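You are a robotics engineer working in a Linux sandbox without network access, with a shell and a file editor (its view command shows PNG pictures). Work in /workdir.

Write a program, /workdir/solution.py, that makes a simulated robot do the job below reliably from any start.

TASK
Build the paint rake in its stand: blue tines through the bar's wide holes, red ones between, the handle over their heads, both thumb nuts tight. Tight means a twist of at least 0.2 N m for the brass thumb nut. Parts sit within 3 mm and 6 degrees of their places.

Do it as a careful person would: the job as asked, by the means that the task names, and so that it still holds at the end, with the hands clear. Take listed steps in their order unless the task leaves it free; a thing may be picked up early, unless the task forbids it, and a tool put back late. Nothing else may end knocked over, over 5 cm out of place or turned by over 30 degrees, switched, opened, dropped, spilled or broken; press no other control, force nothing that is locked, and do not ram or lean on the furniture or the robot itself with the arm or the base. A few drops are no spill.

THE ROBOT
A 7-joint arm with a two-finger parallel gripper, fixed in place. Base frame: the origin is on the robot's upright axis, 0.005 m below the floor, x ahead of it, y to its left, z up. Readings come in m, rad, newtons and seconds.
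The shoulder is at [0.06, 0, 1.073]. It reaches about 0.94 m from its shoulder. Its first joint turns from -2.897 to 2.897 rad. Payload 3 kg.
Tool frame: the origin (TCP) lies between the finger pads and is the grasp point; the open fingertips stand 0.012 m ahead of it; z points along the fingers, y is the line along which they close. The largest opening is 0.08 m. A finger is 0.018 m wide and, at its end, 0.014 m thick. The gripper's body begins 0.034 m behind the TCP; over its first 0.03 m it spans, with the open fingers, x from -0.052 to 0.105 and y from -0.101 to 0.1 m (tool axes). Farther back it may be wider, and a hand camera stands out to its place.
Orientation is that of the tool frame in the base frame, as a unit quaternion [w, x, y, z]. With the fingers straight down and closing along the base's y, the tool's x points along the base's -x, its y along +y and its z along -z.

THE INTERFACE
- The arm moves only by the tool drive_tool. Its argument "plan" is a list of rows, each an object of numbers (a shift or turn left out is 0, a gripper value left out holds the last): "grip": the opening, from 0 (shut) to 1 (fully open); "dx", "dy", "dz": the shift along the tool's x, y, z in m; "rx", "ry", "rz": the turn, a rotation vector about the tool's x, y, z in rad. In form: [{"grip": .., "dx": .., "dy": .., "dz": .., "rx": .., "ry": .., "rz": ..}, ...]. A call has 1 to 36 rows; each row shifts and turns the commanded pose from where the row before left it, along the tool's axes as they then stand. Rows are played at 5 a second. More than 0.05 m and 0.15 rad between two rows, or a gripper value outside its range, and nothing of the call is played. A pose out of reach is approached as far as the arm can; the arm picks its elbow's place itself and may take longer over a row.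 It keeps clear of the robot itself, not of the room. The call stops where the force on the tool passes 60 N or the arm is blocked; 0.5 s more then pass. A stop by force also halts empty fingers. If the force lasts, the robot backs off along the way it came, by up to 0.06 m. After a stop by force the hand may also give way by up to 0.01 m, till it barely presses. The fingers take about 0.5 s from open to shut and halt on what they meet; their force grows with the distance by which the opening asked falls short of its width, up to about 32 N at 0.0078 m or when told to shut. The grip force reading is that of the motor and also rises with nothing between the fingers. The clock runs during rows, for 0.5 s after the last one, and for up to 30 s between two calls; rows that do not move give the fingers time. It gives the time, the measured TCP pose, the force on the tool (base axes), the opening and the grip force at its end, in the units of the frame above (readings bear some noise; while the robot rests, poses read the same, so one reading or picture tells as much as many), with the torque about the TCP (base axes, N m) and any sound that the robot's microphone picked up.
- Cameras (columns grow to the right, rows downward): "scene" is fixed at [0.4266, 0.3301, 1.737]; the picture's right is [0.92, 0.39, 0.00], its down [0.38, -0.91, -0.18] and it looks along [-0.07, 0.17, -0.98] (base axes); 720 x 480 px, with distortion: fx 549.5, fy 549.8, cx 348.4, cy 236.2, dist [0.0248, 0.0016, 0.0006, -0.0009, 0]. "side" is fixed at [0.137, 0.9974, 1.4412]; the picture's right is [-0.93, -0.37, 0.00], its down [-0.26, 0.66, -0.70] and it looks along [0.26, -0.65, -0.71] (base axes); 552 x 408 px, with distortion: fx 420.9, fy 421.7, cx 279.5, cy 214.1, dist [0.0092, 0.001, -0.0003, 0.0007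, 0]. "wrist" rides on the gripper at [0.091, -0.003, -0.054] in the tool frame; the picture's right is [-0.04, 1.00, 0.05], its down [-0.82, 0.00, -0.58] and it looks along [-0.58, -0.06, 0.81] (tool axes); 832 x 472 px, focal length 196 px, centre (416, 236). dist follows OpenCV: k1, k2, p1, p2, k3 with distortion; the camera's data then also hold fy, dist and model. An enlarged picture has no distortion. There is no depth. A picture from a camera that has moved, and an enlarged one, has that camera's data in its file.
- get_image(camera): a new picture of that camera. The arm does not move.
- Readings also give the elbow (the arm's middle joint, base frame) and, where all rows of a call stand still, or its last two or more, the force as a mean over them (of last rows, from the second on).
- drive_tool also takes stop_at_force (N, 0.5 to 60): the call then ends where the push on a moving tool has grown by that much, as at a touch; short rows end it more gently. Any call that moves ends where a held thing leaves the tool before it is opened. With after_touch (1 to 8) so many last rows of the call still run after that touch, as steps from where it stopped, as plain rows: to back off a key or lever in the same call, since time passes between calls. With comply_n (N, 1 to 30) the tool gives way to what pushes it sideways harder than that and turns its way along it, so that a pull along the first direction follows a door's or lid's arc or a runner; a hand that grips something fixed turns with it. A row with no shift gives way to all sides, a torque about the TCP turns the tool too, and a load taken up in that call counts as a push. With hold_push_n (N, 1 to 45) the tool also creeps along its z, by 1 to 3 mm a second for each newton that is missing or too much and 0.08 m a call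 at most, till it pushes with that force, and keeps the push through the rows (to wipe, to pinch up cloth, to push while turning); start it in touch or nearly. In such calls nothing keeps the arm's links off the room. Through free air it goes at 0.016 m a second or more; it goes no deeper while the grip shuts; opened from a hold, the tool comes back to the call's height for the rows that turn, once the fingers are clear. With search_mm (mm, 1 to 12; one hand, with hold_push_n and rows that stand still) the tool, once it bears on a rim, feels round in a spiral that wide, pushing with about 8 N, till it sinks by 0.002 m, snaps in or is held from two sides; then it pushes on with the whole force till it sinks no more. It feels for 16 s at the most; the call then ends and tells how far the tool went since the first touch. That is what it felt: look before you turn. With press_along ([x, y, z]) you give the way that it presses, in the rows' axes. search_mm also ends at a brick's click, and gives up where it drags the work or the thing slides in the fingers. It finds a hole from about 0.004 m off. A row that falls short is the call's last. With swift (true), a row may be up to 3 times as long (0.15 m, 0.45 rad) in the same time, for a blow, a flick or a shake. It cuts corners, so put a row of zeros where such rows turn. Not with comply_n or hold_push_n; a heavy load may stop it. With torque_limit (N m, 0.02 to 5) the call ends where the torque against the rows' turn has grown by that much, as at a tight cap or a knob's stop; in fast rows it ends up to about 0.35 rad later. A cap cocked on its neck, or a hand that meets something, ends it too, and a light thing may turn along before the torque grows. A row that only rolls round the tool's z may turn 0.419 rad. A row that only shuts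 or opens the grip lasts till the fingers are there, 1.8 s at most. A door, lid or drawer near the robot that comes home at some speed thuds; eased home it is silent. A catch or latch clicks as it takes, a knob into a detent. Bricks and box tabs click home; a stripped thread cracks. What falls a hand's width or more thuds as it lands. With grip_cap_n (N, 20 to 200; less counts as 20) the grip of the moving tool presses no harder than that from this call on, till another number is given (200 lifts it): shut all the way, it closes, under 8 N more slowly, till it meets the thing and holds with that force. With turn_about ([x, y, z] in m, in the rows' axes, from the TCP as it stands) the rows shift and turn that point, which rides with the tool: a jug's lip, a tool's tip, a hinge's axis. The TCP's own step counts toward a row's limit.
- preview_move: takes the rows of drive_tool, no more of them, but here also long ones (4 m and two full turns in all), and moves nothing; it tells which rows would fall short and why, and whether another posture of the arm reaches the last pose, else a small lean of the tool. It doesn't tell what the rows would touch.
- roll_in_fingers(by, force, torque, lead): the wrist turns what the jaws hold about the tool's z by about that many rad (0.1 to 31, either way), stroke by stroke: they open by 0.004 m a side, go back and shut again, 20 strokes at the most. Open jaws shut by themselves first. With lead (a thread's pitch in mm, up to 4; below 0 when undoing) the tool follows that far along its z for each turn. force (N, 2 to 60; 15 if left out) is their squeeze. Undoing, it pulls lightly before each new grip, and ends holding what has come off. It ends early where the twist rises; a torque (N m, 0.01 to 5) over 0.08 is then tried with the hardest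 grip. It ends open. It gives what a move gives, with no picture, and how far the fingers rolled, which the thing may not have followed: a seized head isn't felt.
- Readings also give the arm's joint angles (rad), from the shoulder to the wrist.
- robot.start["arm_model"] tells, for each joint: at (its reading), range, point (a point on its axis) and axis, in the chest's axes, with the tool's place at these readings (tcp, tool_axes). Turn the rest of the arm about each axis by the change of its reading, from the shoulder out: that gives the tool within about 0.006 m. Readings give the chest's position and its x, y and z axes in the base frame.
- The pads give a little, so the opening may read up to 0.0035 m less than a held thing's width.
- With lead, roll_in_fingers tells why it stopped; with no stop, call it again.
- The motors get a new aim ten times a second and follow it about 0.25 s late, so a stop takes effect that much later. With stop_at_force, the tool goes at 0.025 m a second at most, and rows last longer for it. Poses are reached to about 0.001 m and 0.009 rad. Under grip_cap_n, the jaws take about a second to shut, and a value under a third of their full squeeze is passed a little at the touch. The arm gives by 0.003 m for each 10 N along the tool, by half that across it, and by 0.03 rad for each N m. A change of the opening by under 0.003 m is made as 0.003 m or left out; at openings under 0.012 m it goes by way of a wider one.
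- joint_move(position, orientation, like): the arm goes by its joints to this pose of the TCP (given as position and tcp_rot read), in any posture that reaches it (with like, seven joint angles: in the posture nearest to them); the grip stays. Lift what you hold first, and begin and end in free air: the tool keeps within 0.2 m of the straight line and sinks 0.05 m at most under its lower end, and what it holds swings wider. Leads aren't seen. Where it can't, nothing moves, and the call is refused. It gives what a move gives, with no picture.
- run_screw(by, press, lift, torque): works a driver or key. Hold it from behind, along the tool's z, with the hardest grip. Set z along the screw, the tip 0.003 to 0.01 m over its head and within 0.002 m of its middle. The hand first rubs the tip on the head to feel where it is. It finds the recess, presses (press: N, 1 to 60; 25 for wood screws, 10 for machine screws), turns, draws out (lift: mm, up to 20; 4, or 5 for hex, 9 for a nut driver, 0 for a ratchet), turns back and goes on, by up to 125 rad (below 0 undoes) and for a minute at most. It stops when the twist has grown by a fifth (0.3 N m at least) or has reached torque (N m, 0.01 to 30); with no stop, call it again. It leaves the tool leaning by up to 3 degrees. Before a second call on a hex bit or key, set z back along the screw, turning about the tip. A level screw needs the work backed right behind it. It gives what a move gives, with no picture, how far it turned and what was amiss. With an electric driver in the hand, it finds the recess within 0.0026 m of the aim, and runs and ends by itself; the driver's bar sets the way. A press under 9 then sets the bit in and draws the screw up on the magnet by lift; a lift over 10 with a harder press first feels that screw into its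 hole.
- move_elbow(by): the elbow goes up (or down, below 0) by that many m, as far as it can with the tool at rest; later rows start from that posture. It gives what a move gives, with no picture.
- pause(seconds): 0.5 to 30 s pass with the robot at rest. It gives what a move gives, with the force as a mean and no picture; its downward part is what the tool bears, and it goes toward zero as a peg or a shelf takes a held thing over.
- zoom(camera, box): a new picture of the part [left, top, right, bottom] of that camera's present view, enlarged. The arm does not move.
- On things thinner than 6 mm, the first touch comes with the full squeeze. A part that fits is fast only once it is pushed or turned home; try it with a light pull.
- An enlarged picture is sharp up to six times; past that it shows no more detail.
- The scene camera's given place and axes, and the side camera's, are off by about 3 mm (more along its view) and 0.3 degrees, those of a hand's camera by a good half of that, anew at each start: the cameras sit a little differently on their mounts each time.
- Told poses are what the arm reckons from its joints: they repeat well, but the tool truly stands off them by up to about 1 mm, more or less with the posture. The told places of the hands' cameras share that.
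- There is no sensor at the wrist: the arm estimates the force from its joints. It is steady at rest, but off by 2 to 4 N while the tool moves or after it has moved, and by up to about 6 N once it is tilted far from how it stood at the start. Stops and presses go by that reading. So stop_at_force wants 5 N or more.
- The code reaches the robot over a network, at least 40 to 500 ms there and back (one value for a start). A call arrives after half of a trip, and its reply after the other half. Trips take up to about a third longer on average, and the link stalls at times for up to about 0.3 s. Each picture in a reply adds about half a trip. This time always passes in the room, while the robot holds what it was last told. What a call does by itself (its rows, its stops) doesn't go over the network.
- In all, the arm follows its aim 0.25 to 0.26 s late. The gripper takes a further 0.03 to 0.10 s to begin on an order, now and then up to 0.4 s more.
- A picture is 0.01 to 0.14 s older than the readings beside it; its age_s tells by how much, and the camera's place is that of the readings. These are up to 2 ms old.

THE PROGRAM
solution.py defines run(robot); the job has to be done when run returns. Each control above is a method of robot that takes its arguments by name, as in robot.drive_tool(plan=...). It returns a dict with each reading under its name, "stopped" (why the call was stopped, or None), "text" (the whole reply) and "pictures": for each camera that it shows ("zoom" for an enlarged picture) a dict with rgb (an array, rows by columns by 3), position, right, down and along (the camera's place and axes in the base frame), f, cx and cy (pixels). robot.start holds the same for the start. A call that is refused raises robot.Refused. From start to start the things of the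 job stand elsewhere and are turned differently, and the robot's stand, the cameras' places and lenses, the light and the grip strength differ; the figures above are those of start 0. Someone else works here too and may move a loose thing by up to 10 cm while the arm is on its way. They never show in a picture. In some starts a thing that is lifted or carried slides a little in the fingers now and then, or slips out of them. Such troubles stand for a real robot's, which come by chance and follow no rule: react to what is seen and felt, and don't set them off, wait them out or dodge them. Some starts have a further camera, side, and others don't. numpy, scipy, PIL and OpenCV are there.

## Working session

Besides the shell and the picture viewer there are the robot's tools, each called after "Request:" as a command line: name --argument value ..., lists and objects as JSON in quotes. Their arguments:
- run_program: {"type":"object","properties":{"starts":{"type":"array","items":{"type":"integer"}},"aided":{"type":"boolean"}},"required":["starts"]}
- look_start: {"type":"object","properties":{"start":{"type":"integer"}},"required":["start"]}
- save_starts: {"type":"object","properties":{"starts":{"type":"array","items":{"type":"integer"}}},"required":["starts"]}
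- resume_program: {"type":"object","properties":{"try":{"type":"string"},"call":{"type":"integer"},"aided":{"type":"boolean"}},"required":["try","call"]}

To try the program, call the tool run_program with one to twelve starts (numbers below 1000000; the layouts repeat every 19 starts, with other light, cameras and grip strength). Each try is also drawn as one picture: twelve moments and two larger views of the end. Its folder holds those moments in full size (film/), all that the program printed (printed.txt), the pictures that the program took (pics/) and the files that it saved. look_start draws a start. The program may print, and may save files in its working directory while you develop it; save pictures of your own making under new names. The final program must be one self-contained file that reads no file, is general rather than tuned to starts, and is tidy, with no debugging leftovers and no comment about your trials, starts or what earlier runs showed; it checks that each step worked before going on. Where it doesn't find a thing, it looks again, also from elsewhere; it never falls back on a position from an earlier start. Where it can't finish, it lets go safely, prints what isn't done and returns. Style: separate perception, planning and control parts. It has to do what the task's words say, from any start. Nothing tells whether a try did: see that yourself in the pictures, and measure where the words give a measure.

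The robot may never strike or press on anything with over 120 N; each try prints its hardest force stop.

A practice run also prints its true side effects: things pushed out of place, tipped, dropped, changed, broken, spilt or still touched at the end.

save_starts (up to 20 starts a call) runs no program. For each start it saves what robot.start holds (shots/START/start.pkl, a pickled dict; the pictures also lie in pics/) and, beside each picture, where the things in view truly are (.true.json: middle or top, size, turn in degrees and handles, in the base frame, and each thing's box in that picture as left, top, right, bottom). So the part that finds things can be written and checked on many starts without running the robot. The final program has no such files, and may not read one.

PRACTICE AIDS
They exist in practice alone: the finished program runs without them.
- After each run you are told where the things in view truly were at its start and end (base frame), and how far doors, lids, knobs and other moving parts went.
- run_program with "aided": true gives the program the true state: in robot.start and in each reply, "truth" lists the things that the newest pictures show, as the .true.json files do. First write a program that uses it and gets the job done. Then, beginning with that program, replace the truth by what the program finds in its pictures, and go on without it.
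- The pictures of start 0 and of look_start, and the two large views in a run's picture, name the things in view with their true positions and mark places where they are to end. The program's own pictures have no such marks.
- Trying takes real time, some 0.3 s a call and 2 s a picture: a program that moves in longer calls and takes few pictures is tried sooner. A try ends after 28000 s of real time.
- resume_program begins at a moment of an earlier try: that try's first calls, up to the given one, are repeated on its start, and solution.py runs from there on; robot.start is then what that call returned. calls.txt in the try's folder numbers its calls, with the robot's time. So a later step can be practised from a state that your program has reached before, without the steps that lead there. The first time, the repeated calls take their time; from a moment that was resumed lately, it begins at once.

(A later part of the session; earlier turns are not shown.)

```bash
cd /workdir && cat src/70_job*
```

```text
# =============================================================================
# Control: the job
# =============================================================================

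ATTEMPTS = 8
TWIST_ASKED, TWIST_AIMED = 0.2, 0.33    # N m
THREAD_LEAD = 1.0 / (2 * np.pi)         # mm for each radian


class Job:
    def __init__(self, robot):
        self.robot = robot
        self.bench = Bench(robot)
        self.troubles = (Failure, robot.api.Refused, ValueError)
        self.blocked = []       # grasps that the fingers did not get down to
        self.again = False      # whether the present step has gone wrong before

    def steps(self):
        return ([("finding the parts", self.bench.survey), ("the bar in the stand", self.seat_bar)]
                + [(f"tine {number} ({tine_colour(x)})", partial(self.set_tine, x))
                   for number, x in enumerate(HOLE_XS[::-1], 1)]
                + [("the handle", self.lay_handle),
                   ("the first nut", partial(self.start_nut, STUD_XS[0], 1.8)),
                   ("the second nut", partial(self.start_nut, STUD_XS[1], 0.7)),
                   ("tightening the nuts", self.tighten_nuts), ("the last check", self.centre_rake)])

    def work(self, steps):
        """Does the steps in order.  Returns those that are not done."""
        for index, (name, step) in enumerate(steps):
            self.blocked = []
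            trace('STEP', name, self)
            for attempt in range(ATTEMPTS):
                self.again = attempt > 0
                try:
                    step()
                    break
                except self.troubles as trouble:
                    print(f"{name}: {trouble}")
                    trace('TROUBLE', name, trouble)
                    self.back_off()
                    trace('AGAIN', name, self)
            else:
                return steps[index:]
        return []

    def back_off(self):
        """Draws the hand up out of the work, and notes where a part was lost."""
        robot, bench = self.robot, self.bench
        robot.play([robot.aim] * 6)
        if bench.load and not robot.holds:
            lost = bench.held()
            bench.note(bench.load, lost.placed(upright(lost.pose.p, lost.pose.yaw)).standing_on(bench.table))
            bench.load = None
        elif robot.holds and not bench.load:
            self.release()
        robot.play(path(robot.aim, robot.aim.at_height(max(bench.level(), robot.aim.p[2])), 15))
        if robot.contorted:
            with suppress(robot.api.Refused):
                robot.straighten(bench.level() + 200)

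    def withdraw(self):
        """Puts down what the hand still holds and takes it well clear of the work."""
        robot, bench = self.robot, self.bench
        try:
            if bench.load:
                self.set_down()
        except self.troubles:
            robot.feel(robot.aim.at_height(bench.table), stride=4)
            self.release()
        robot.play(path(robot.aim, robot.aim.at_height(max(bench.table + 260, robot.aim.p[2])), 25))

    # ---- handling ----------------------------------------------------------

    def pick(self, kind, part, options):
        """Takes a part by the best of some grasps, after a last look at it."""
        robot, bench = self.robot, self.bench
        obstacles = bench.obstacles(part)
        grasp, opening = best_option(unlike(options, self.blocked), obstacles)
        hemmed_in = len(self.blocked) >= (1 if clearance(grasp, opening, obstacles) < 0 else 3)
        if stretch(grasp) > FULL_REACH + 2 or hemmed_in and part.foot < bench.table + 15:
            self.rake_out(part)
            raise Failure("the part could not be grasped where it lay and has been drawn aside")
        self.blocked.append(grasp)
        bench.go(grasp.shifted(Z * 28), opening)
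        seen = bench.last_look(kind, part)
        if seen is None:
            self.blocked.pop()
            raise Failure("the part is no longer where it was")
        if kind in PLATES:
            grasp = seen.pose @ part.pose.inverse() @ grasp
        else:
            grasp = grasp.shifted((seen.middle - part.middle) * [1, 1, 0])
        above = grasp.shifted(Z * 18)
        reached = robot.play(path(robot.aim, above, 4) + path(above, grasp, 4), stop_at_force=8)
        require(reached or robot.pose.p[2] < grasp.p[2] + (8 if kind in PLATES else 2), "the fingers' way is blocked")
        robot.set_jaws(0)
        width = {"bar": BAR_WIDTH, "handle": GRIP_WIDTH, "nut": 2 * NUT_RADIUS}.get(kind, 2 * HEAD_RADIUS)
        if not robot.holds or part.pose.tilt < 0.5 and abs(robot.opening - width * bench.scale[1]) > 3:
            robot.set_jaws(opening)
            raise Failure("the fingers missed the part")
        self.blocked = []
        bench.take(kind, seen)

    def rake_out(self, part):
        """Draws a part to a better place under one fingertip."""
        robot, bench = self.robot, self.bench
        obstacles = bench.obstacles(part)
        shift = raking_shift(part, bench.spots, obstacles)
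        touch, opening = best_option(raking_options(part), np.vstack([obstacles - t * shift for t in (0, 0.5, 1)]))
        bench.go(within_reach(touch.shifted(Z * 25), FULL_REACH), opening)
        robot.feel(touch.shifted(-Z), stride=3, force=10)
        require(robot.pose.p[2] < touch.p[2] + 4, "something is in the hand's way")
        robot.drag(shift, 9)
        robot.rise(25)
        self.blocked = []

    def release(self):
        self.robot.set_jaws(self.robot.opening + 12)
        self.bench.load = None

    def look_at_load(self, points=None):
        """Measures how the part sits in the fingers.  Returns the view, which holds some points too."""
        robot, bench = self.robot, self.bench
        require(robot.holds, "the part slipped out of the fingers")
        view = robot.look(None if points is None else np.vstack([bench.held().corners(), points]))
        part = held_part(view, bench.load, bench.grip, bench.scale)
        trace('  in hand', view, part, bench.grip.p, (view.hand.pose.inverse() @ part.pose).p, np.degrees(turn_vector((view.hand.pose.inverse() @ part.pose).R @ FINGERS_DOWN)))
        if part.support > 0.45:
            bench.grip = view.hand.pose.inverse() @ part.pose
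        return replace(view, load=bench.held(view.hand.pose))

    def lower_load(self, attitude):
        """Lowers what the hand holds on to a free place of the table, well within reach."""
        robot, bench = self.robot, self.bench
        require(bench.spots, "no free place is known")
        options = parking_options(bench.held(Pose()), attitude, robot.opening + 12, bench.spots, bench.obstacles())
        facing = facing_and_lean(robot.aim)[0]
        goal, _ = best_option([(tool, opening, drawback + abs(facing_and_lean(tool)[0] - facing))
                               for tool, opening, drawback in options], bench.obstacles())
        bench.go(goal.shifted(Z * 14))
        robot.feel(goal.shifted(-Z * 1.5), stride=2)
        require(robot.holds, "the part slipped out of the fingers")
        bench.note(bench.load, bench.held().standing_on(bench.table))

    def set_down(self, pitch=None):
        """Puts down what the hand holds, with the tool pitched as now or as told."""
        robot = self.robot
        pitch = np.arcsin(robot.aim.R[2, 0]) if pitch is None else pitch
        self.lower_load(turn(Y * np.clip(pitch, LEAST_PITCH, MOST_PITCH)))
        self.release()
        robot.play([robot.aim] * 4)
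        robot.rise(30, stride=10)

    def tip_over(self):
        """Leans a long part on its edge and pushes it over, towards upright."""
        robot, bench = self.robot, self.bench
        self.lower_load(turn(X * np.copysign(MOST_LEAN, -bench.grip.R[1, 2])))
        robot.grip, bench.load = robot.opening + 7, None
        robot.play(path(robot.aim, robot.aim.shifted(Z - 28 * unit(robot.aim.R[:, 2] * [1, 1, 0])), 2))
        robot.rise(50, stride=10)

    def fetch_long_part(self, kind):
        """Takes the bar or the handle, after righting it if it has rolled over."""
        for _ in range(4):
            part = self.bench.locate(kind)
            if not quarter_turns(part):
                self.pick(kind, part, bar_grasps(part) if kind == "bar" else handle_grasps(part))
                return
            self.pick(kind, part, edge_grasps(kind, part))
            self.tip_over()
        raise Failure(f"the {kind} cannot be set upright")

    def place_long_part(self, kind, find_seat, headroom):
        """Fetches the bar or the handle and brings it down on its seat.  Returns the seat."""
        robot, bench = self.robot, self.bench
        seat, offsets = find_seat(), probing_offsets(1.3)
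        if not bench.load:
            self.fetch_long_part(kind)
        for count, offset in enumerate(offsets[:3] + offsets[:1] + offsets[3:9]):
            seat = find_seat() if count == 3 else seat
            seat = turned_towards(seat, facing_along(seat))
            above = (seat.pose @ bench.grip.inverse()).shifted(Z * (headroom + 30))
            robot.travel(above, bench.level(above) if self.again or count == 3 else above.p[2])
            self.look_at_load()
            goal = seat.pose @ Pose(p=offset) @ bench.grip.inverse()
            robot.settle(goal.shifted(Z * (headroom + 3)), bench.grip([(-110, 0, 0), (110, 0, 0)]), 0.45)
            touched = not robot.feel(goal.shifted(-Z * 5), stride=1.5)
            trace('  down', robot.pose.p - goal.p, touched)
            self.look_at_load()
            if np.abs((bench.held().corners() - seat.corners())[:, 2]).max() < 3.5:
                return seat
            require(touched, "the stand is no longer where it was")
            robot.move(robot.aim.at_height(goal.p[2] + headroom + 15), stride=10)
        raise Failure("the part does not go down on its seat")

    # ---- the bar -----------------------------------------------------------

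    def seat_bar(self):
        robot, bench = self.robot, self.bench
        if bench.bar:
            bench.note("stand", bench.bar.carrying("stand", -Z * SEAT).standing_on(bench.table))
            bench.seen["bar"], bench.bar = [bench.bar], None
        seat = self.place_long_part("bar", lambda: bench.locate("stand").carrying("bar", Z * SEAT),
                                    (STAND_TOP - SEAT) * bench.scale[2])
        pull = pull_needed(seat.at([(x, 0, NUT_SEAT + FINGERTIP) for x in STUD_XS]))
        if pull.any():
            robot.feel(robot.aim.shifted(pull), stride=0.4, force=40)
        seat = bench.held()
        self.release()
        bench.bar, bench.seen["stand"] = seat.placed(upright(seat.pose.p, seat.pose.yaw)), []
        bar = fit([bench.inspect_rake()], bench.bar, RESTING, 3)
        trace('bar seated', bar, bar.pose.p[2] - bench.table - SEAT * bench.scale[2])
        require(np.abs(bar.at([(x, 0, -SEAT) for x in STUD_XS])[:, 2] - bench.table).max() < 3.5,
                "the bar lies on the stand's rim")

    # ---- the tines ---------------------------------------------------------

    def draw_tine(self, colour):
        """Draws a tine out of the block, which is first pulled nearer if it is out of reach."""
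        robot, bench = self.robot, self.bench
        heads = {seat: bench.seen["block"][0].carrying("head", seat) for seat in BLOCK_SEATS if bench.stock[seat]}
        seats = sorted(heads, key=lambda seat: length(heads[seat].pose.p - SHOULDER))
        pull = pull_needed([head.pose.p + Z * FINGERTIP for head in heads.values()])
        if pull.any():
            self.pick(bench.stock[seats[0]], heads[seats[0]], makeshift_grasps(heads[seats[0]]))
            robot.feel(robot.aim.shifted(pull + 8 * unit(pull)), stride=0.5, force=25)
            self.release()
            raise Failure("the block was out of reach and has been drawn nearer")
        seat = next(seat for seat in seats if bench.stock[seat] == colour)
        self.pick(colour, heads[seat], upright_grasps(heads[seat], 24, bench.bar.pose.yaw))
        bench.stock[seat] = None
        bench.grip = Pose(FINGERS_DOWN, bench.grip.p * Z)
        robot.rise(SHAFT * bench.scale[2] + 8)

    def gather_tine(self, colour):
        """Picks up a tine that has fallen, so that the leaning hand can hold it upright."""
        bench = self.bench
        for reluctance in (50, 200, 400, 400):
            tine = bench.locate(colour)
            self.pick(colour, tine, fallen_tine_grasps(tine, reluctance))
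            if abs(righting_pitch(bench.grip)) < 0.9 and length(bench.grip(Z * HEAD_TOP / 2)) < 14:
                return
            self.set_down()
        raise Failure("the fallen tine cannot be taken by its head")

    def fetch_tine(self, x):
        bench, colour = self.bench, tine_colour(x)
        if self.again or colour not in bench.stock.values():
            bench.take_stock()
        left = list(bench.stock.values()).count(colour)
        wanted = sum(tine_colour(hole) == colour for hole in HOLE_XS if hole <= x)
        if not left or left < wanted and bench.seen.get(colour):
            self.gather_tine(colour)
        else:
            self.draw_tine(colour)

    def insert_tine(self, x):
        """Feels the tine into its hole: all the way, or half way if the hand has to lean."""
        robot, bench = self.robot, self.bench
        shaft, yaw = Z * SHAFT * bench.scale[2], bench.bar.pose.yaw
        leaning = abs(righting_pitch(bench.grip)) > 0.35
        end = shaft / 2 if leaning else -Z * 1.5

        def seated(facing):
            return upright(bench.bar.at((x, 0, BAR_TOP)), facing) @ bench.grip.inverse()

        if leaning:
            options = [(seated(facing).shifted(end), 30, 0) for facing in all_round(10)]
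            yaw = (best_option(options, bench.obstacles())[0] @ bench.grip).yaw
        bench.go(seated(yaw).shifted(shaft + Z * 12))
        for offset in [np.zeros(3)] + probing_offsets(2.0):
            view = self.look_at_load(bench.bar.at([(x - 35, y, BAR_TOP) for y in (-20, 20)]))
            require(leaning or bench.track_bar(view), "the stand is no longer where it was")
            goal = seated(yaw)
            robot.settle(goal.shifted(shaft + Z * 2 + offset), bench.grip([-shaft]), 0.5)
            robot.feel(goal.shifted(shaft - Z * 10 + offset))
            if robot.pose.p[2] < (goal.p + shaft)[2] - 5:
                robot.feel(goal.shifted(shaft - Z * 14 + leaning * offset), stride=2, force=12)
                robot.feel(goal.shifted(end + leaning * offset), stride=3, force=12)
                trace('  tine down', robot.pose.p - goal.p)
                if leaning or robot.pose.p[2] < goal.p[2] + 15:
                    return
            robot.move(robot.aim.at_height((goal.p + shaft)[2] + 12), stride=10)
        raise Failure("the tine does not go into its hole")

    def press_home(self, x):
        """Presses down a tine that stands high in this hole.  Tells whether one sits there afterwards."""
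        robot, bench = self.robot, self.bench
        for _ in range(3):
            head = head_in_bar(bench.inspect_rake(), bench.bar, x, SHAFT - 8)
            seat = bench.bar.at((x, 0, BAR_TOP))
            if head is None or head.pose.p[2] < seat[2] + 2:
                return head is not None
            touching = tool_at(head.at(Z * HEAD_TOP) + Z * FINGERTIP, bench.bar.pose.yaw)
            bench.go(touching.shifted(Z * 10), 0)
            robot.feel(touching.shifted(seat - head.pose.p - Z * 2), stride=2, force=12)
        raise Failure("the tine sticks in its hole")

    def set_tine(self, x):
        robot, bench = self.robot, self.bench
        if bench.load:
            bench.inspect_rake()
        if bench.load or not (self.again and self.press_home(x)):
            if not bench.load:
                self.fetch_tine(x)
            self.insert_tine(x)
            self.release()
            robot.rise(30)
            seat = bench.bar.carrying("head", (x, 0, BAR_TOP))
            head = head_in_bar(robot.look(seat.corners(), 25), bench.bar, x, 0)
            require(head and head.support > 0.7 and head.pose.p[2] < seat.pose.p[2] + 1.5 or self.press_home(x),
                    "the tine is not in its hole")
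        bench.seen[tine_colour(x)] = []
        bench.fitted.append(("head", (x, 0, BAR_TOP)))

    # ---- the handle --------------------------------------------------------

    def find_handle_seat(self):
        self.bench.inspect_rake()
        return self.bench.bar.carrying("handle", HANDLE_SEAT)

    def handle_is_on(self):
        bench = self.bench
        view, seat = bench.inspect_rake(), bench.bar.carrying("handle", HANDLE_SEAT)
        handle = fit([view], seat, RESTING, 3, [bench.bar] + bench.rake("nut"))
        trace('handle seated', view, handle, seat.pose.inverse()(handle.pose.p))
        holes = [(x, 0, PLATE_TOP) for x in STUD_XS]
        return handle.support > 0.5 and np.abs(handle.at(holes) - seat.at(holes)).max() < 3

    def lay_handle(self):
        bench = self.bench
        if ("handle", HANDLE_SEAT) in bench.fitted:
            bench.note("handle", bench.bar.carrying(*bench.fitted.pop()))
        self.place_long_part("handle", self.find_handle_seat, (STUD_TOP - HANDLE_SEAT[2]) * bench.scale[2])
        self.release()
        bench.fitted.append(("handle", HANDLE_SEAT))
        require(self.handle_is_on(), "the handle does not lie on the tines' heads")

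    # ---- the nuts ----------------------------------------------------------

    def round_nut(self, gap):
        """The opening that leaves a gap on each side of a nut."""
        return 2 * (NUT_RADIUS * self.bench.scale[0] + gap)

    def fetch_nut(self):
        """Takes a nut upright, after bringing it nearer or turning it collar down if need be."""
        bench, opening = self.bench, self.round_nut(7)
        for reluctance in range(50, 301, 50):
            nut = bench.locate("nut")
            if nut.pose.tilt > 0.1:
                options = righting_grasps(nut, opening) + makeshift_grasps(nut, (0,), reluctance)
            else:
                options = upright_grasps(nut, opening, facing_across(bench.bar))
                options += makeshift_grasps(nut, (0, -10, 10, -20, 20), reluctance)
            self.pick("nut", nut, options)
            if abs(righting_pitch(bench.grip)) < 0.05 and abs(bench.grip.R[1, 2]) < 0.1:
                bench.grip = Pose(FINGERS_DOWN, bench.grip.p * Z)
                return
            self.set_down(righting_pitch(bench.grip))
        raise Failure("the nut cannot be taken upright")

    def slip_on_nut(self, x):
        """Lowers the nut over its stud until it meets the thread, and gives it a first turn."""
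        robot, bench = self.robot, self.bench
        stud, views = bench.bar.carrying("stud", (x, 0, 0)), []
        least, most = self.arc_round(bench.bar.carrying("nut", (x, 0, NUT_SEAT)))
        facing = np.clip(facing_across(bench.bar) + 0.6, min(least + 1.5, most), most)
        for yaw in (max(facing - 1.2, least), facing):
            bench.go(upright(stud.at(Z * STUD_TOP) + Z * 22, yaw) @ bench.grip.inverse())
            views.append(self.look_at_load(stud.corners()))
        found = fit(views, stud, freedom(2, 2, 1), 2.5)
        trace('  stud', views[0], found, found.pose.p - stud.pose.p)
        trace('  stud', views[1], found)
        require(found.support > 0.4, "the stand is no longer where it was")
        for offset in probing_offsets(1.1):
            goal = upright(found.at(Z * STUD_TOP) + offset, facing) @ bench.grip.inverse()
            robot.settle(goal.shifted(Z * 3), bench.grip([(0, 0, 0)]), 0.35)
            robot.feel(goal.shifted(-Z * 17))
            trace('  nut down', robot.pose.p - goal.p)
            if robot.holds and robot.pose.p[2] < goal.p[2] - 5:
                bench.bar = bench.bar.placed(bench.bar.pose.shifted((found.pose.p - stud.pose.p) * [1, 1, 0]))
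                nut, bench.load = bench.held(), None
                robot.run_on(min(1.5, facing - least), self.round_nut(4), 0.2)
                return self.nut_on_stud(nut.placed(upright(nut.pose.p, 0)), (0, -4, 4))
            robot.move(goal.shifted(Z * 8))
            self.look_at_load(stud.corners())
        raise Failure("the nut does not go over its stud")

    def arc_round(self, nut):
        return free_arc(nut.pose.p + Z * NUT_GRASP, self.round_nut(4), self.bench.obstacles(nut))

    def nut_on_stud(self, guess, rises=(0, -3, 3)):
        """The nut on a stud as the camera sees it from where it is, or None."""
        guesses = [guess.placed(guess.pose.shifted(Z * rise)) for rise in rises]
        view = self.robot.look(np.vstack([nut.corners() for nut in guesses]), 15)
        nut = best_fit([view], guesses, freedom(1.5, 1.5, 3), 3)
        trace('  nut on stud', view, nut, 'gap', self.bench.bar.pose.inverse()(nut.pose.p)[2] - NUT_SEAT * nut.scale[2], view.hand.pose.inverse()(nut.pose.p))
        return nut if nut.support > 0.65 and is_brass(view, nut) else None

    def reach_nut(self, x):
        """Lowers the open fingers round the nut on a stud.  Returns the nut, or None if there is none."""
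        bench = self.bench
        bench.inspect_rake()
        seat = bench.bar.carrying("nut", (x, 0, NUT_SEAT))
        facing = np.clip(facing_across(bench.bar) + 1.0, *self.arc_round(seat))
        bench.go(tool_at(seat.pose.p + Z * 42, facing), self.round_nut(4))
        nut = self.nut_on_stud(seat, (0, 3, 6, 9))
        if nut:
            require(self.robot.feel(tool_at(nut.pose.p + Z * NUT_GRASP, facing), stride=4, force=9),
                    "something is in the fingers' way")
        return nut

    def swing_back(self, nut, angle):
        """Turns the open fingers back round a nut for a stroke.  Returns the turn that there is room for."""
        least, most = self.arc_round(nut)
        facing = np.clip(facing_and_lean(self.robot.aim)[0], min(least + angle, most), most)
        self.robot.swing_to(tool_at(nut.pose.p + Z * NUT_GRASP, facing))
        return min(angle, facing - least)

    def run_down(self, x, nut, slack):
        """Runs the nut between the open fingers down to `slack` above the handle."""
        for _ in range(5):
            require(nut, "the nut is not on its stud")
            goal = self.bench.bar.at((x, 0, NUT_SEAT))[2] + slack
            if nut.pose.p[2] < goal + 0.3:
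                return
            goal = max(goal, nut.pose.p[2] - 2.9)
            for _ in range(12):
                if nut.pose.p[2] > goal + 0.1:
                    angle = self.swing_back(nut, (nut.pose.p[2] - goal) / THREAD_LEAD)
                    turned = self.robot.run_on(angle, self.round_nut(4))
                    nut = nut.placed(nut.pose.shifted(-Z * THREAD_LEAD * turned))
            nut = self.nut_on_stud(nut)
        raise Failure("the nut does not run down its thread")

    def start_nut(self, x, slack):
        """Screws a nut on loosely: one tight nut alone would lever the handle up."""
        bench, nut = self.bench, None
        if bench.load:
            bench.inspect_rake()
        elif self.again:
            nut = self.reach_nut(x)
        if not (nut or bench.load):
            self.fetch_nut()
        self.run_down(x, nut or self.slip_on_nut(x), slack)
        bench.fitted.append(("nut", (x, 0, NUT_SEAT)))

    def tighten_nut(self, x):
        """Turns a nut until it resists firmly or the pads slip on it.  Returns the twist reached."""
        nut, twists, idle, turned = self.reach_nut(x), [0.0], [self.robot.moment], 0
        while turned < 14 and max(twists) < TWIST_AIMED and sum(twist > TWIST_ASKED for twist in twists) < 2:
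            require(nut, "a nut is not on its stud")
            angle = self.swing_back(nut, 1.9 if twists[-1] > TWIST_ASKED else 2.9)
            twists.append(self.robot.wind(angle, self.round_nut(4), TWIST_AIMED + 0.03, idle))
            nut, turned = self.nut_on_stud(nut), turned + max(angle, 1)
        trace('tightened', x, np.array(twists), nut)
        return max(twists)

    def tighten_nuts(self):
        """Tightens the nuts in turn, twice over, since each may settle the handle under the other."""
        if not self.again:
            self.run_down(STUD_XS[0], self.reach_nut(STUD_XS[0]), 0.7)
        twists = [self.tighten_nut(x) for x in STUD_XS * (1 if self.again else 2)]
        require(min(twists[-2:]) > TWIST_ASKED, "a nut does not get tight")
        print("The nuts held twists of {:.2f} and {:.2f} N m.".format(*twists[-2:]))

    def centre_rake(self):
        """Checks the finished rake, and shifts it back if the twisting has pushed it aside in the stand."""
        robot, bench = self.robot, self.bench
        for _ in range(3):
            require(self.handle_is_on(), "the handle does not lie on the tines' heads")
            offset = (bench.stand.pose.p - bench.bar.pose.p) * [1, 1, 0]
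            trace('off centre', offset)
            if length(offset) < 1.2:
                return
            handle = bench.bar.carrying("handle", HANDLE_SEAT)
            grasp, opening = best_option(handle_grasps(handle), bench.obstacles(handle))
            bench.go(grasp.shifted(Z * 28), opening)
            robot.feel(grasp, stride=4)
            robot.set_jaws(0)
            robot.feel(grasp.shifted(offset), stride=0.3, force=15)
            self.release()
        require(length(offset) < 3, "the rake sits askew in the stand")


def run(robot):
    job = Job(Robot(robot))
    left = job.work(job.steps())
    job.withdraw()
    print("Not done: " + ", ".join(name for name, _ in left) if left else "The rake is built and both nuts are tight.")
```

```bash
cd /workdir && cat src/60_control* src/65_bench*
```

```text
# =============================================================================
# Control: the robot
# =============================================================================

class Failure(Exception):
    """A step could not be done."""


def require(condition, complaint):
    if not condition:
        raise Failure(complaint)


class Robot:
    """The robot's controls in millimetres and absolute poses."""

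    def __init__(self, api):
        self.api = api
        self.reply = api.pause(seconds=0.5)
        self.aim = self.pose
        self.grip = self.opening
        self.home = self.joints
        self.mount_error = np.zeros(6)
        self.lens = make_view(api.get_image(camera="wrist")["pictures"]["wrist"], self.hand)
        self.mount = self.pose.inverse() @ self.lens.camera

    @property
    def pose(self):
        w, *xyz = self.reply["tcp_rot"]
        return Pose(Rotation.from_quat([*xyz, w]).as_matrix(), 1000 * np.array(self.reply["position"]))

    @property
    def joints(self):
        return list(self.reply["joint angles"])

    @property
    def contorted(self):
        """Whether the wrist has turned over, which it may do where it passes its straight position."""
        return abs(self.joints[4]) > 1.6 or self.joints[5] < 0

    @property
    def opening(self):
        return 1000 * self.reply["opening"]

    @property
    def moment(self):
        return self.reply["moment"][2]

    @property
    def hand(self):
        return hand_model(self.pose, self.opening)

    @property
    def holds(self):
        return self.grip == 0 and self.opening > 1

    def look_from_above(self):
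        return make_view(self.api.get_image(camera="scene")["pictures"]["scene"], self.hand)

    def look(self, points=None, margin=12):
        """A picture of the hand camera, enlarged to hold the points with a margin in pixels."""
        size = np.array(self.lens.rgb.shape[1::-1])
        share, middle = 1.0, size / 2
        if points is not None:
            pixels = np.clip(replace(self.lens, camera=self.pose @ self.mount).project(points), 0, size)
            share = max(*(np.ptp(pixels, axis=0) + 2 * margin) / size, 1 / 6)
            middle = (pixels.min(0) + pixels.max(0)) / 2
        if share > 0.9:
            picture = self.api.get_image(camera="wrist")["pictures"]["wrist"]
        else:
            corner = np.clip(middle - share * size / 2, 0, size * (1 - share))
            box = [int(value) for value in (*corner, *(corner + share * size))]
            picture = self.api.zoom(camera="wrist", box=box)["pictures"]["zoom"]
        view = make_view(picture, self.hand)
        hand = hand_model(view.camera @ self.mount.inverse(), self.opening)
        return replace(view, hand=hand).corrected(self.mount_error)

    def play(self, poses, **options):
        """Drives through the poses.  Tells whether the way was free."""
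        for first in range(0, len(poses), 36):
            rows, aim = [], self.aim
            for pose in poses[first:first + 36]:
                step, aim = aim.inverse() @ pose, pose
                numbers = np.round([*step.p / 1000, *turn_vector(step.R), min(self.grip / WIDEST, 1)], 7)
                rows.append(dict(zip(("dx", "dy", "dz", "rx", "ry", "rz", "grip"), numbers.tolist())))
            self.reply = self.api.drive_tool(plan=rows, **options)
            self.aim = aim
            if self.reply["stopped"] or length(self.pose.p - aim.p) > 6:
                self.aim = self.pose
                return False
        return True

    def move(self, *goals, opening=None, stride=40):
        """Moves through free air and learns a little of how the arm stands off its aim."""
        self.grip = self.grip if opening is None else opening
        legs = [pose for start, end in zip((self.aim, *goals), goals) for pose in path(start, end, stride)]
        if not self.play(legs + [goals[-1]]):
            raise Failure(f"a move was cut short ({self.reply['stopped']})")
        error = self.aim.inverse() @ self.pose
        trace('      moved', error.p, turn_vector(error.R) * 1000)
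        self.aim = self.aim.nudged(0.4 * np.concatenate([error.p, turn_vector(error.R)]))

    def travel(self, goal, level, opening=None):
        """Goes up to at least `level`, across, and gently down to the goal."""
        level = max(level, min(self.aim.p[2], goal.p[2]))
        up, over = (within_reach(pose.at_height(level), FULL_REACH) if pose.p[2] < level else pose
                    for pose in (self.aim, goal))
        if opening is not None and opening > self.grip + 1 and self.aim.p[2] < level - 5:
            self.move(up)
        self.move(up, over, opening=opening)
        require(level <= goal.p[2] or self.feel(goal, stride=10, force=15), "something is in the hand's way")

    def straighten(self, height):
        """Brings the arm back to the kind of posture in which it started, with the tool upright."""
        goal = within_reach(tool_at(self.aim.at_height(height).p, facing_and_lean(self.aim)[0]), 600)
        like = [bearing(goal.p), *self.home[1:6], -ROLL_MIDDLE - wrist_roll(goal.p, facing_and_lean(goal)[0])]
        self.reply = self.api.joint_move(position=(goal.p / 1000).tolist(), like=like,
                                         orientation=np.roll(Rotation.from_matrix(goal.R).as_quat(), 1).tolist())
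        self.aim = self.pose

    def settle(self, goal, points, tolerance):
        """Comes down to the goal until some points of the tool lie right, seen from above."""
        self.move(goal.shifted(Z * 5), goal)
        for _ in range(5):
            error = np.linalg.norm((self.pose(points) - goal(points))[:, :2], axis=1).max()
            trace('    settle', error)
            if error < tolerance:
                return
            self.move(goal.shifted(Z * 5), goal)

    def feel(self, goal, stride=1.0, force=7):
        """Goes slowly to the goal, or until a touch.  Tells whether it got there."""
        return self.play(path(self.aim, goal, stride), stop_at_force=force)

    def drag(self, shift, force):
        """Moves sideways while pressing down."""
        self.play([self.aim] * 5 + path(self.aim, self.aim.shifted(shift), 2.5),
                  hold_push_n=force, press_along=(-self.aim.R[2]).tolist())
        self.aim = self.pose

    def rise(self, by, stride=20):
        self.move(self.aim.shifted(Z * by), stride=stride)

    def set_jaws(self, opening):
        self.grip = opening
        self.play([self.aim])

    def swing_to(self, goal):
        """Rolls the tool on the spot to the facing of a pose close by, and goes there."""
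        self.play(spin(self.aim, facing_and_lean(self.aim)[0] - facing_and_lean(goal)[0]))
        self.move(goal)

    def let_go_of_nut(self, opening):
        """Opens and rolls back a little, which frees a pad that has caught in the knurls."""
        self.grip, eased = opening, self.aim.at_height(max(self.aim.p[2], self.pose.p[2]))
        self.play([eased] * 4 + spin(eased, -0.4))

    def run_on(self, angle, opening, stride=0.41):
        """Grips a nut, turns it clockwise while it turns freely, and lets go.  Returns the turn."""
        self.set_jaws(0)
        facing, pressed = facing_and_lean(self.pose)[0], self.aim.shifted(-Z * 0.8)
        self.play([pressed] + spin(pressed, angle, stride), torque_limit=0.4)
        require(self.holds, "there is no nut between the fingers")
        turned = facing - facing_and_lean(self.pose)[0]
        self.let_go_of_nut(opening)
        trace('    stroke', turned)
        return turned

    def wind(self, angle, opening, twist, idle):
        """Grips a nut, turns it step by step up to a twist, and lets go.  Returns the twist reached.

        Pressing down keeps the stand from turning along.  `idle` collects readings of the
        moment with open fingers, which give its zero.
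        """
        idle.append(self.moment)
        self.set_jaws(0)
        require(self.holds, "there is no nut between the fingers")
        self.play([self.aim.shifted(-Z * 2.5)])
        moments, step = [], 0.12
        while not moments or angle > 0 and peak_twist(moments, idle) < twist and not sustained(moments, idle):
            self.play(spin(self.aim, step))
            moments.append(self.moment)
            angle, step = angle - step, 0.12 if self.moment - np.mean(idle) > 0.15 else 0.2
        self.let_go_of_nut(opening)
        idle.append(self.moment)
        trace('    wind', np.mean(idle), np.array(moments), peak_twist(moments, idle))
        return peak_twist(moments, idle)


# =============================================================================
# Control: looking for things
# =============================================================================

class Bench:
    """Knows where things were last seen, and takes the camera there to look again."""

    def __init__(self, robot):
        self.robot = robot
        self.table = robot.pose.p[2] - 300
        self.scale = np.ones(3)
        self.middle = robot.pose.at_height(self.table).p
        self.seen = {}              # the things on the table, by kind
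        self.bar = None             # once it is in the stand
        self.stand = None           # as last seen under the bar
        self.fitted = []            # (kind, seat) of what sits on the bar
        self.load = None            # the kind of part in the fingers
        self.grip = None            # its pose in the tool's frame
        self.stock = {}             # the colour of the tine in each seat of the block
        self.clutter = np.zeros((0, 3))
        self.spots = []             # places known to be on the table

    def held(self, tool=None):
        """The part in the fingers, with the tool where it is or at another pose."""
        return Part(SHAPES[self.load], (tool or self.robot.pose) @ self.grip, self.scale)

    def level(self, *goals):
        """The height at which the hand and its load clear the work, turned as now or as at the goals."""
        hangs = [FINGERTIP]
        for tool in (self.robot.aim, *goals):
            hangs.append(tool.p[2] - tool(CAMERA.corners())[:, 2].min())
            hangs.append(tool.p[2] - self.held(tool).foot if self.load else 0)
        near = self.clutter[np.linalg.norm((self.clutter - self.middle)[:, :2], axis=1) < 250]
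        rake_top = self.table + (SEAT + BAR_TOP + HEAD_TOP + GRIP_TOP) * self.scale[2]
        return near[:, 2].max(initial=rake_top) + max(hangs) + 5

    def go(self, goal, opening=None):
        self.robot.travel(goal, self.level(goal), opening)

    def look(self, points=None, margin=12):
        """A view past the part in the fingers."""
        view = self.robot.look(points, margin)
        return replace(view, load=self.held(view.hand.pose) if self.load else None)

    def rake(self, *kinds):
        """What sits on the bar, or those of it that are of some kinds."""
        return [self.bar.carrying(kind, seat) for kind, seat in self.fitted if kind in kinds or not kinds]

    def things(self):
        things = list(chain(*self.seen.values()))
        things += [block.carrying("head", seat) for block in self.seen.get("block", ())
                   for seat in BLOCK_SEATS if self.stock.get(seat, True)]
        return things + ([self.bar, self.bar.carrying("stand", -Z * SEAT)] + self.rake() if self.bar else [])

    def neighbours(self, part):
        return [thing for thing in self.things() if length(thing.pose.p - part.pose.p) > 8]

    def obstacles(self, target=None):
        """Points of everything on the table, or of all that the hand could meet on its way to a target."""
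        if target is None:
            return np.vstack([self.clutter] + [thing.hull() for thing in self.things()])
        points = np.vstack([self.clutter] + [thing.hull() for thing in self.neighbours(target)])
        return points[points[:, 2] > target.foot + 2]

    def note(self, kind, part):
        """Keeps in mind where a part has been seen, put or lost."""
        others = [nut for nut in self.seen["nut"] if length(nut.middle - part.middle) > 20] if kind == "nut" else []
        self.seen[kind] = [part] + others

    def take(self, kind, part):
        """Keeps in mind that a part has been picked up, and that its place is free."""
        self.load, self.grip = kind, settled_grip(self.robot.pose, part)
        self.seen[kind] = self.seen.get(kind, [])[1:]
        if kind in PLATES and part.foot < self.table + 3 and part.pose.tilt < 0.05:
            self.spots += [spot + share * (self.middle - spot) for share in (0, 0.15, 0.3)
                           for spot in part.at([(x, 0, 0) for x in range(-105, 106, 35)])]

    def look_at(self, points, facing, height, ahead=0.25, margin=12):
        """Takes the camera above some points and returns a view of them."""
        target = np.append(points[:, :2].mean(0), points[:, 2].min())
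        height = max(height, self.level(tool_at(target, facing)) - target[2])
        self.go(viewpoint(target, facing, height, ahead), None if self.load else WIDEST)
        return self.look(points, margin)

    def sweep(self, height):
        """Wide views of both cameras, with the hand at several places above the work."""
        facing = bearing(self.middle)
        for aside, back in ((0, 0), (-250, 0), (250, 0), (0, 200), (-400, 200), (400, 200)):
            target = self.middle + aside * heading(facing + np.pi / 2) - back * heading(facing)
            if length((target - SHOULDER)[:2]) > 350:
                self.robot.travel(viewpoint(target, bearing(target), height), self.table + height)
                yield self.look()
                yield self.robot.look_from_above()

    def find_bar(self, overview):
        """The bar at its true height and size, from two views of it."""
        for view in chain([overview], self.sweep(300)):
            for rough in sight_bar(view, self.table, self.scale, 0.35)[:1]:
                self.robot.move(viewpoint(rough.pose.p, facing_across(rough), 300), opening=WIDEST)
                closer = self.robot.look()
                for again in sight_bar(closer, self.table, self.scale, 0.35):
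                    bar = triangulate((view, rough), (closer, again))
                    trace('bar', closer, bar)
                    if bar:
                        return bar
        raise Failure("the bar was not found")

    def survey(self):
        """Measures the table's height, the kit's size and the camera's mount, and maps the bench."""
        robot = self.robot
        robot.mount_error = np.zeros(6)
        overview = robot.look_from_above()
        bar, sightings = self.find_bar(overview), []
        for pose in calibration_poses(bar):
            robot.move(pose)
            view = robot.look(bar.corners(), 25)
            for found in sight_bar(view, bar.pose.p[2], bar.scale, 0.15, bar)[:1]:
                found = fit([view], found, freedom(3, 3, 3, 0.01, 0.01, 0.02, 0.02, 0.1), 3)
                bar = turned_towards(found, bar.pose.yaw)
                sightings.append((view, bar))
                trace('  sighting', view, bar)
        require(len(sightings) >= 5, "the bar was lost from sight")
        robot.mount_error, bar = calibrate(sightings)
        trace('calibrated', robot.mount_error[:3], robot.mount_error[3:] * 1000, bar, bar.scale * 100)
        require(bar.support > 0.6, "the views of the bar disagree")
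        self.table, self.scale, self.middle = bar.pose.p[2], bar.scale, bar.pose.p
        self.clutter = np.zeros((0, 3))
        self.seen = {kind: detect(overview, kind, self.middle, self.scale)[:count]
                     for kind, count in (("stand", 1), ("handle", 1), ("block", 1), ("nut", 2))}
        self.seen["bar"] = [bar]
        trace('survey', overview, *chain(*self.seen.values()))
        stand = self.locate("stand")
        self.middle = stand.pose.p
        self.map_clutter(viewpoint(self.middle, facing_across(stand), 270, 0))

    def map_clutter(self, pose):
        views = []
        for shift in ((0, 0, 0), (0, 35, 0), (35, 0, 0)):
            self.robot.move(pose @ Pose(p=np.array(shift, float)))
            views.append(self.robot.look())
            trace('  scan', views[-1])
        points = raised_points(views, self.table)
        self.clutter = points[KDTree(self.obstacles()[:, :2]).query(points[:, :2])[0] > 20]
        trace('clutter', len(points), len(self.clutter))

    def candidates(self, view, kind):
        """Loose parts of a kind in a view, the likeliest first."""
        standing = detect(view, kind, self.robot.pose.at_height(self.table).p, self.scale)
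        dropped = [replace(part, support=part.support - 0.1)
                   for part in detect_dropped(view, kind, self.table, self.scale)]
        parts = []
        for part in sorted(standing + dropped, key=lambda part: -part.support):
            if not any(in_line(view, part, other) for other in parts + self.rake(kind)):
                parts.append(part)
        trace('  candidates', kind, view, *parts)
        return parts

    def inspect(self, kind, guess, facing):
        """Looks closely at the place where a part was seen.  Returns the part, or None."""
        view = self.look_at(guess.corners(), facing, 165, 0.6 if kind == "nut" else 0.25, 30)
        found = confirmed(view, kind, [guess, upturned(guess)] if kind == "nut" else [guess])
        if not found or found[0].support < (0.8 if kind in TUMBLES else 0.7):
            found = self.candidates(view, kind) or found
        trace('inspect', kind, view, *(found or [None, guess]))
        if not found:
            return None
        views, part = [view], found[0]
        if part.pose.tilt > 0.001 or abs(part.foot - self.table) > 3:
            views.append(self.look_at(part.corners(), facing + (2.6 if kind in PLATES else 1.2), 165, 0.5, 30))
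            guesses = [along_sight(view, part, factor) for factor in np.linspace(0.91, 1.09, 7)]
            if kind in PLATES:
                guesses += detect_dropped(views[1], kind, self.table, self.scale)
            part = best_fit(views, guesses, TUMBLED, 3)
            trace('  two views', view, part, part.foot - self.table)
            trace('  two views', views[1], part)
            if part.support < 0.65 or part.foot < self.table - 5:
                return None
            part = part.standing_on(self.table) if part.foot < self.table + 2.5 else part
            if part.pose.tilt > (0.12 if kind == "nut" else 0.02):
                return part
        return fit(views, part.placed(upright(part.pose.p, part.pose.yaw)), LYING, 2)

    def search(self, point):
        """Views of the table round a point, from all sides."""
        for turned in (0, np.pi, np.pi / 2, -np.pi / 2):
            yield self.look_at(circle(np.append(point[:2], self.table), 190)[0], bearing(point) + turned, 240, 0.4)

    def guesses(self, kind):
        """Where a part may be: where it was last seen, near there, or anywhere on the bench."""
        views, tried = self.sweep(270), []
        if self.seen.get(kind):
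            last = self.seen[kind].pop(0)
            yield last
            views = chain(self.search(last.pose.p), views)
        for view in views:
            fresh = [part for part in self.candidates(view, kind) if sum(length(part.middle - p) < 15 for p in tried) < 2]
            tried += [part.middle for part in fresh[:3]]
            yield from fresh[:3]

    def locate(self, kind, facing=None):
        """A loose part of this kind, freshly measured."""
        for guess in self.guesses(kind):
            usual = bearing(guess.pose.p) if kind in ("nut", *SHAFT_RADII) else facing_across(guess)
            part = self.inspect(kind, guess, usual if facing is None else facing)
            if part:
                self.note(kind, part)
                self.clutter = self.clutter[KDTree(part.hull()[:, :2]).query(self.clutter[:, :2])[0] > 20]
                return part
        raise Failure(f"the {kind}{' tine' * (kind in SHAFT_RADII)} was not found")

    def last_look(self, kind, part):
        """The part under the open fingers, or None if it has gone.  One that is hidden is taken to be there."""
        view, neighbours = self.look(part.corners()), self.neighbours(part)
        hidden = np.any([thing.hides(part.hull(), view.camera.p) for thing in neighbours], axis=0)
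        if np.mean(hidden) > (0.8 if kind in PLATES else 0.2):
            return part
        seen = fit([view], part, sliding(part), 3, neighbours)
        trace('  last look', view, seen, seen.pose.p - part.pose.p, np.mean(hidden))
        return seen if seen.support > 0.5 and (kind not in SHAFT_RADII or head_colour(view, seen) == kind) else None

    def take_stock(self):
        """Sees, from two places, which tines stand in the block."""
        block = self.locate("block", self.bar.pose.yaw)
        steep = self.look(block.corners())
        slanting = self.look_at(block.corners(), self.bar.pose.yaw, 165, 0.6)
        self.stock = {seat: tine_in_block([slanting, steep], block, seat, expected=self.stock.get(seat, True))
                      for seat in BLOCK_SEATS}
        trace('stock', slanting, block, list(self.stock.values()))

    def track_bar(self, view, *others):
        """Follows the bar in the stand.  Tells whether the view shows it where it was."""
        bar = fit([view], self.bar, freedom(2, 2, 0.5, yaw=0.02), 2.5, self.rake() + list(others))
        trace('  track bar', view, bar, self.bar.pose.inverse()(bar.pose.p))
        if bar.support > 0.5:
            self.bar = bar
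        return bar.support > 0.5

    def inspect_rake(self):
        """A view of the whole rake, which is looked for if the stand has been moved."""
        for _ in range(2):
            stand = self.bar.carrying("stand", -Z * SEAT)
            view = self.look_at(np.vstack([stand.corners(), self.bar.corners()]), facing_across(stand), 160, 0.27)
            self.stand = fit([view], stand, LYING, 4, [self.bar] + self.rake())
            trace('  track stand', view, self.stand)
            if self.stand.support > 0.35 and self.track_bar(view, self.stand):
                return view
            self.seen["loaded stand"] = [self.bar.carrying("loaded stand", -Z * SEAT)]
            stand = turned_towards(self.locate("loaded stand"), self.bar.pose.yaw)
            self.bar, self.seen["loaded stand"] = stand.carrying("bar", Z * SEAT), []
        raise Failure("the bar is not in the stand")
```

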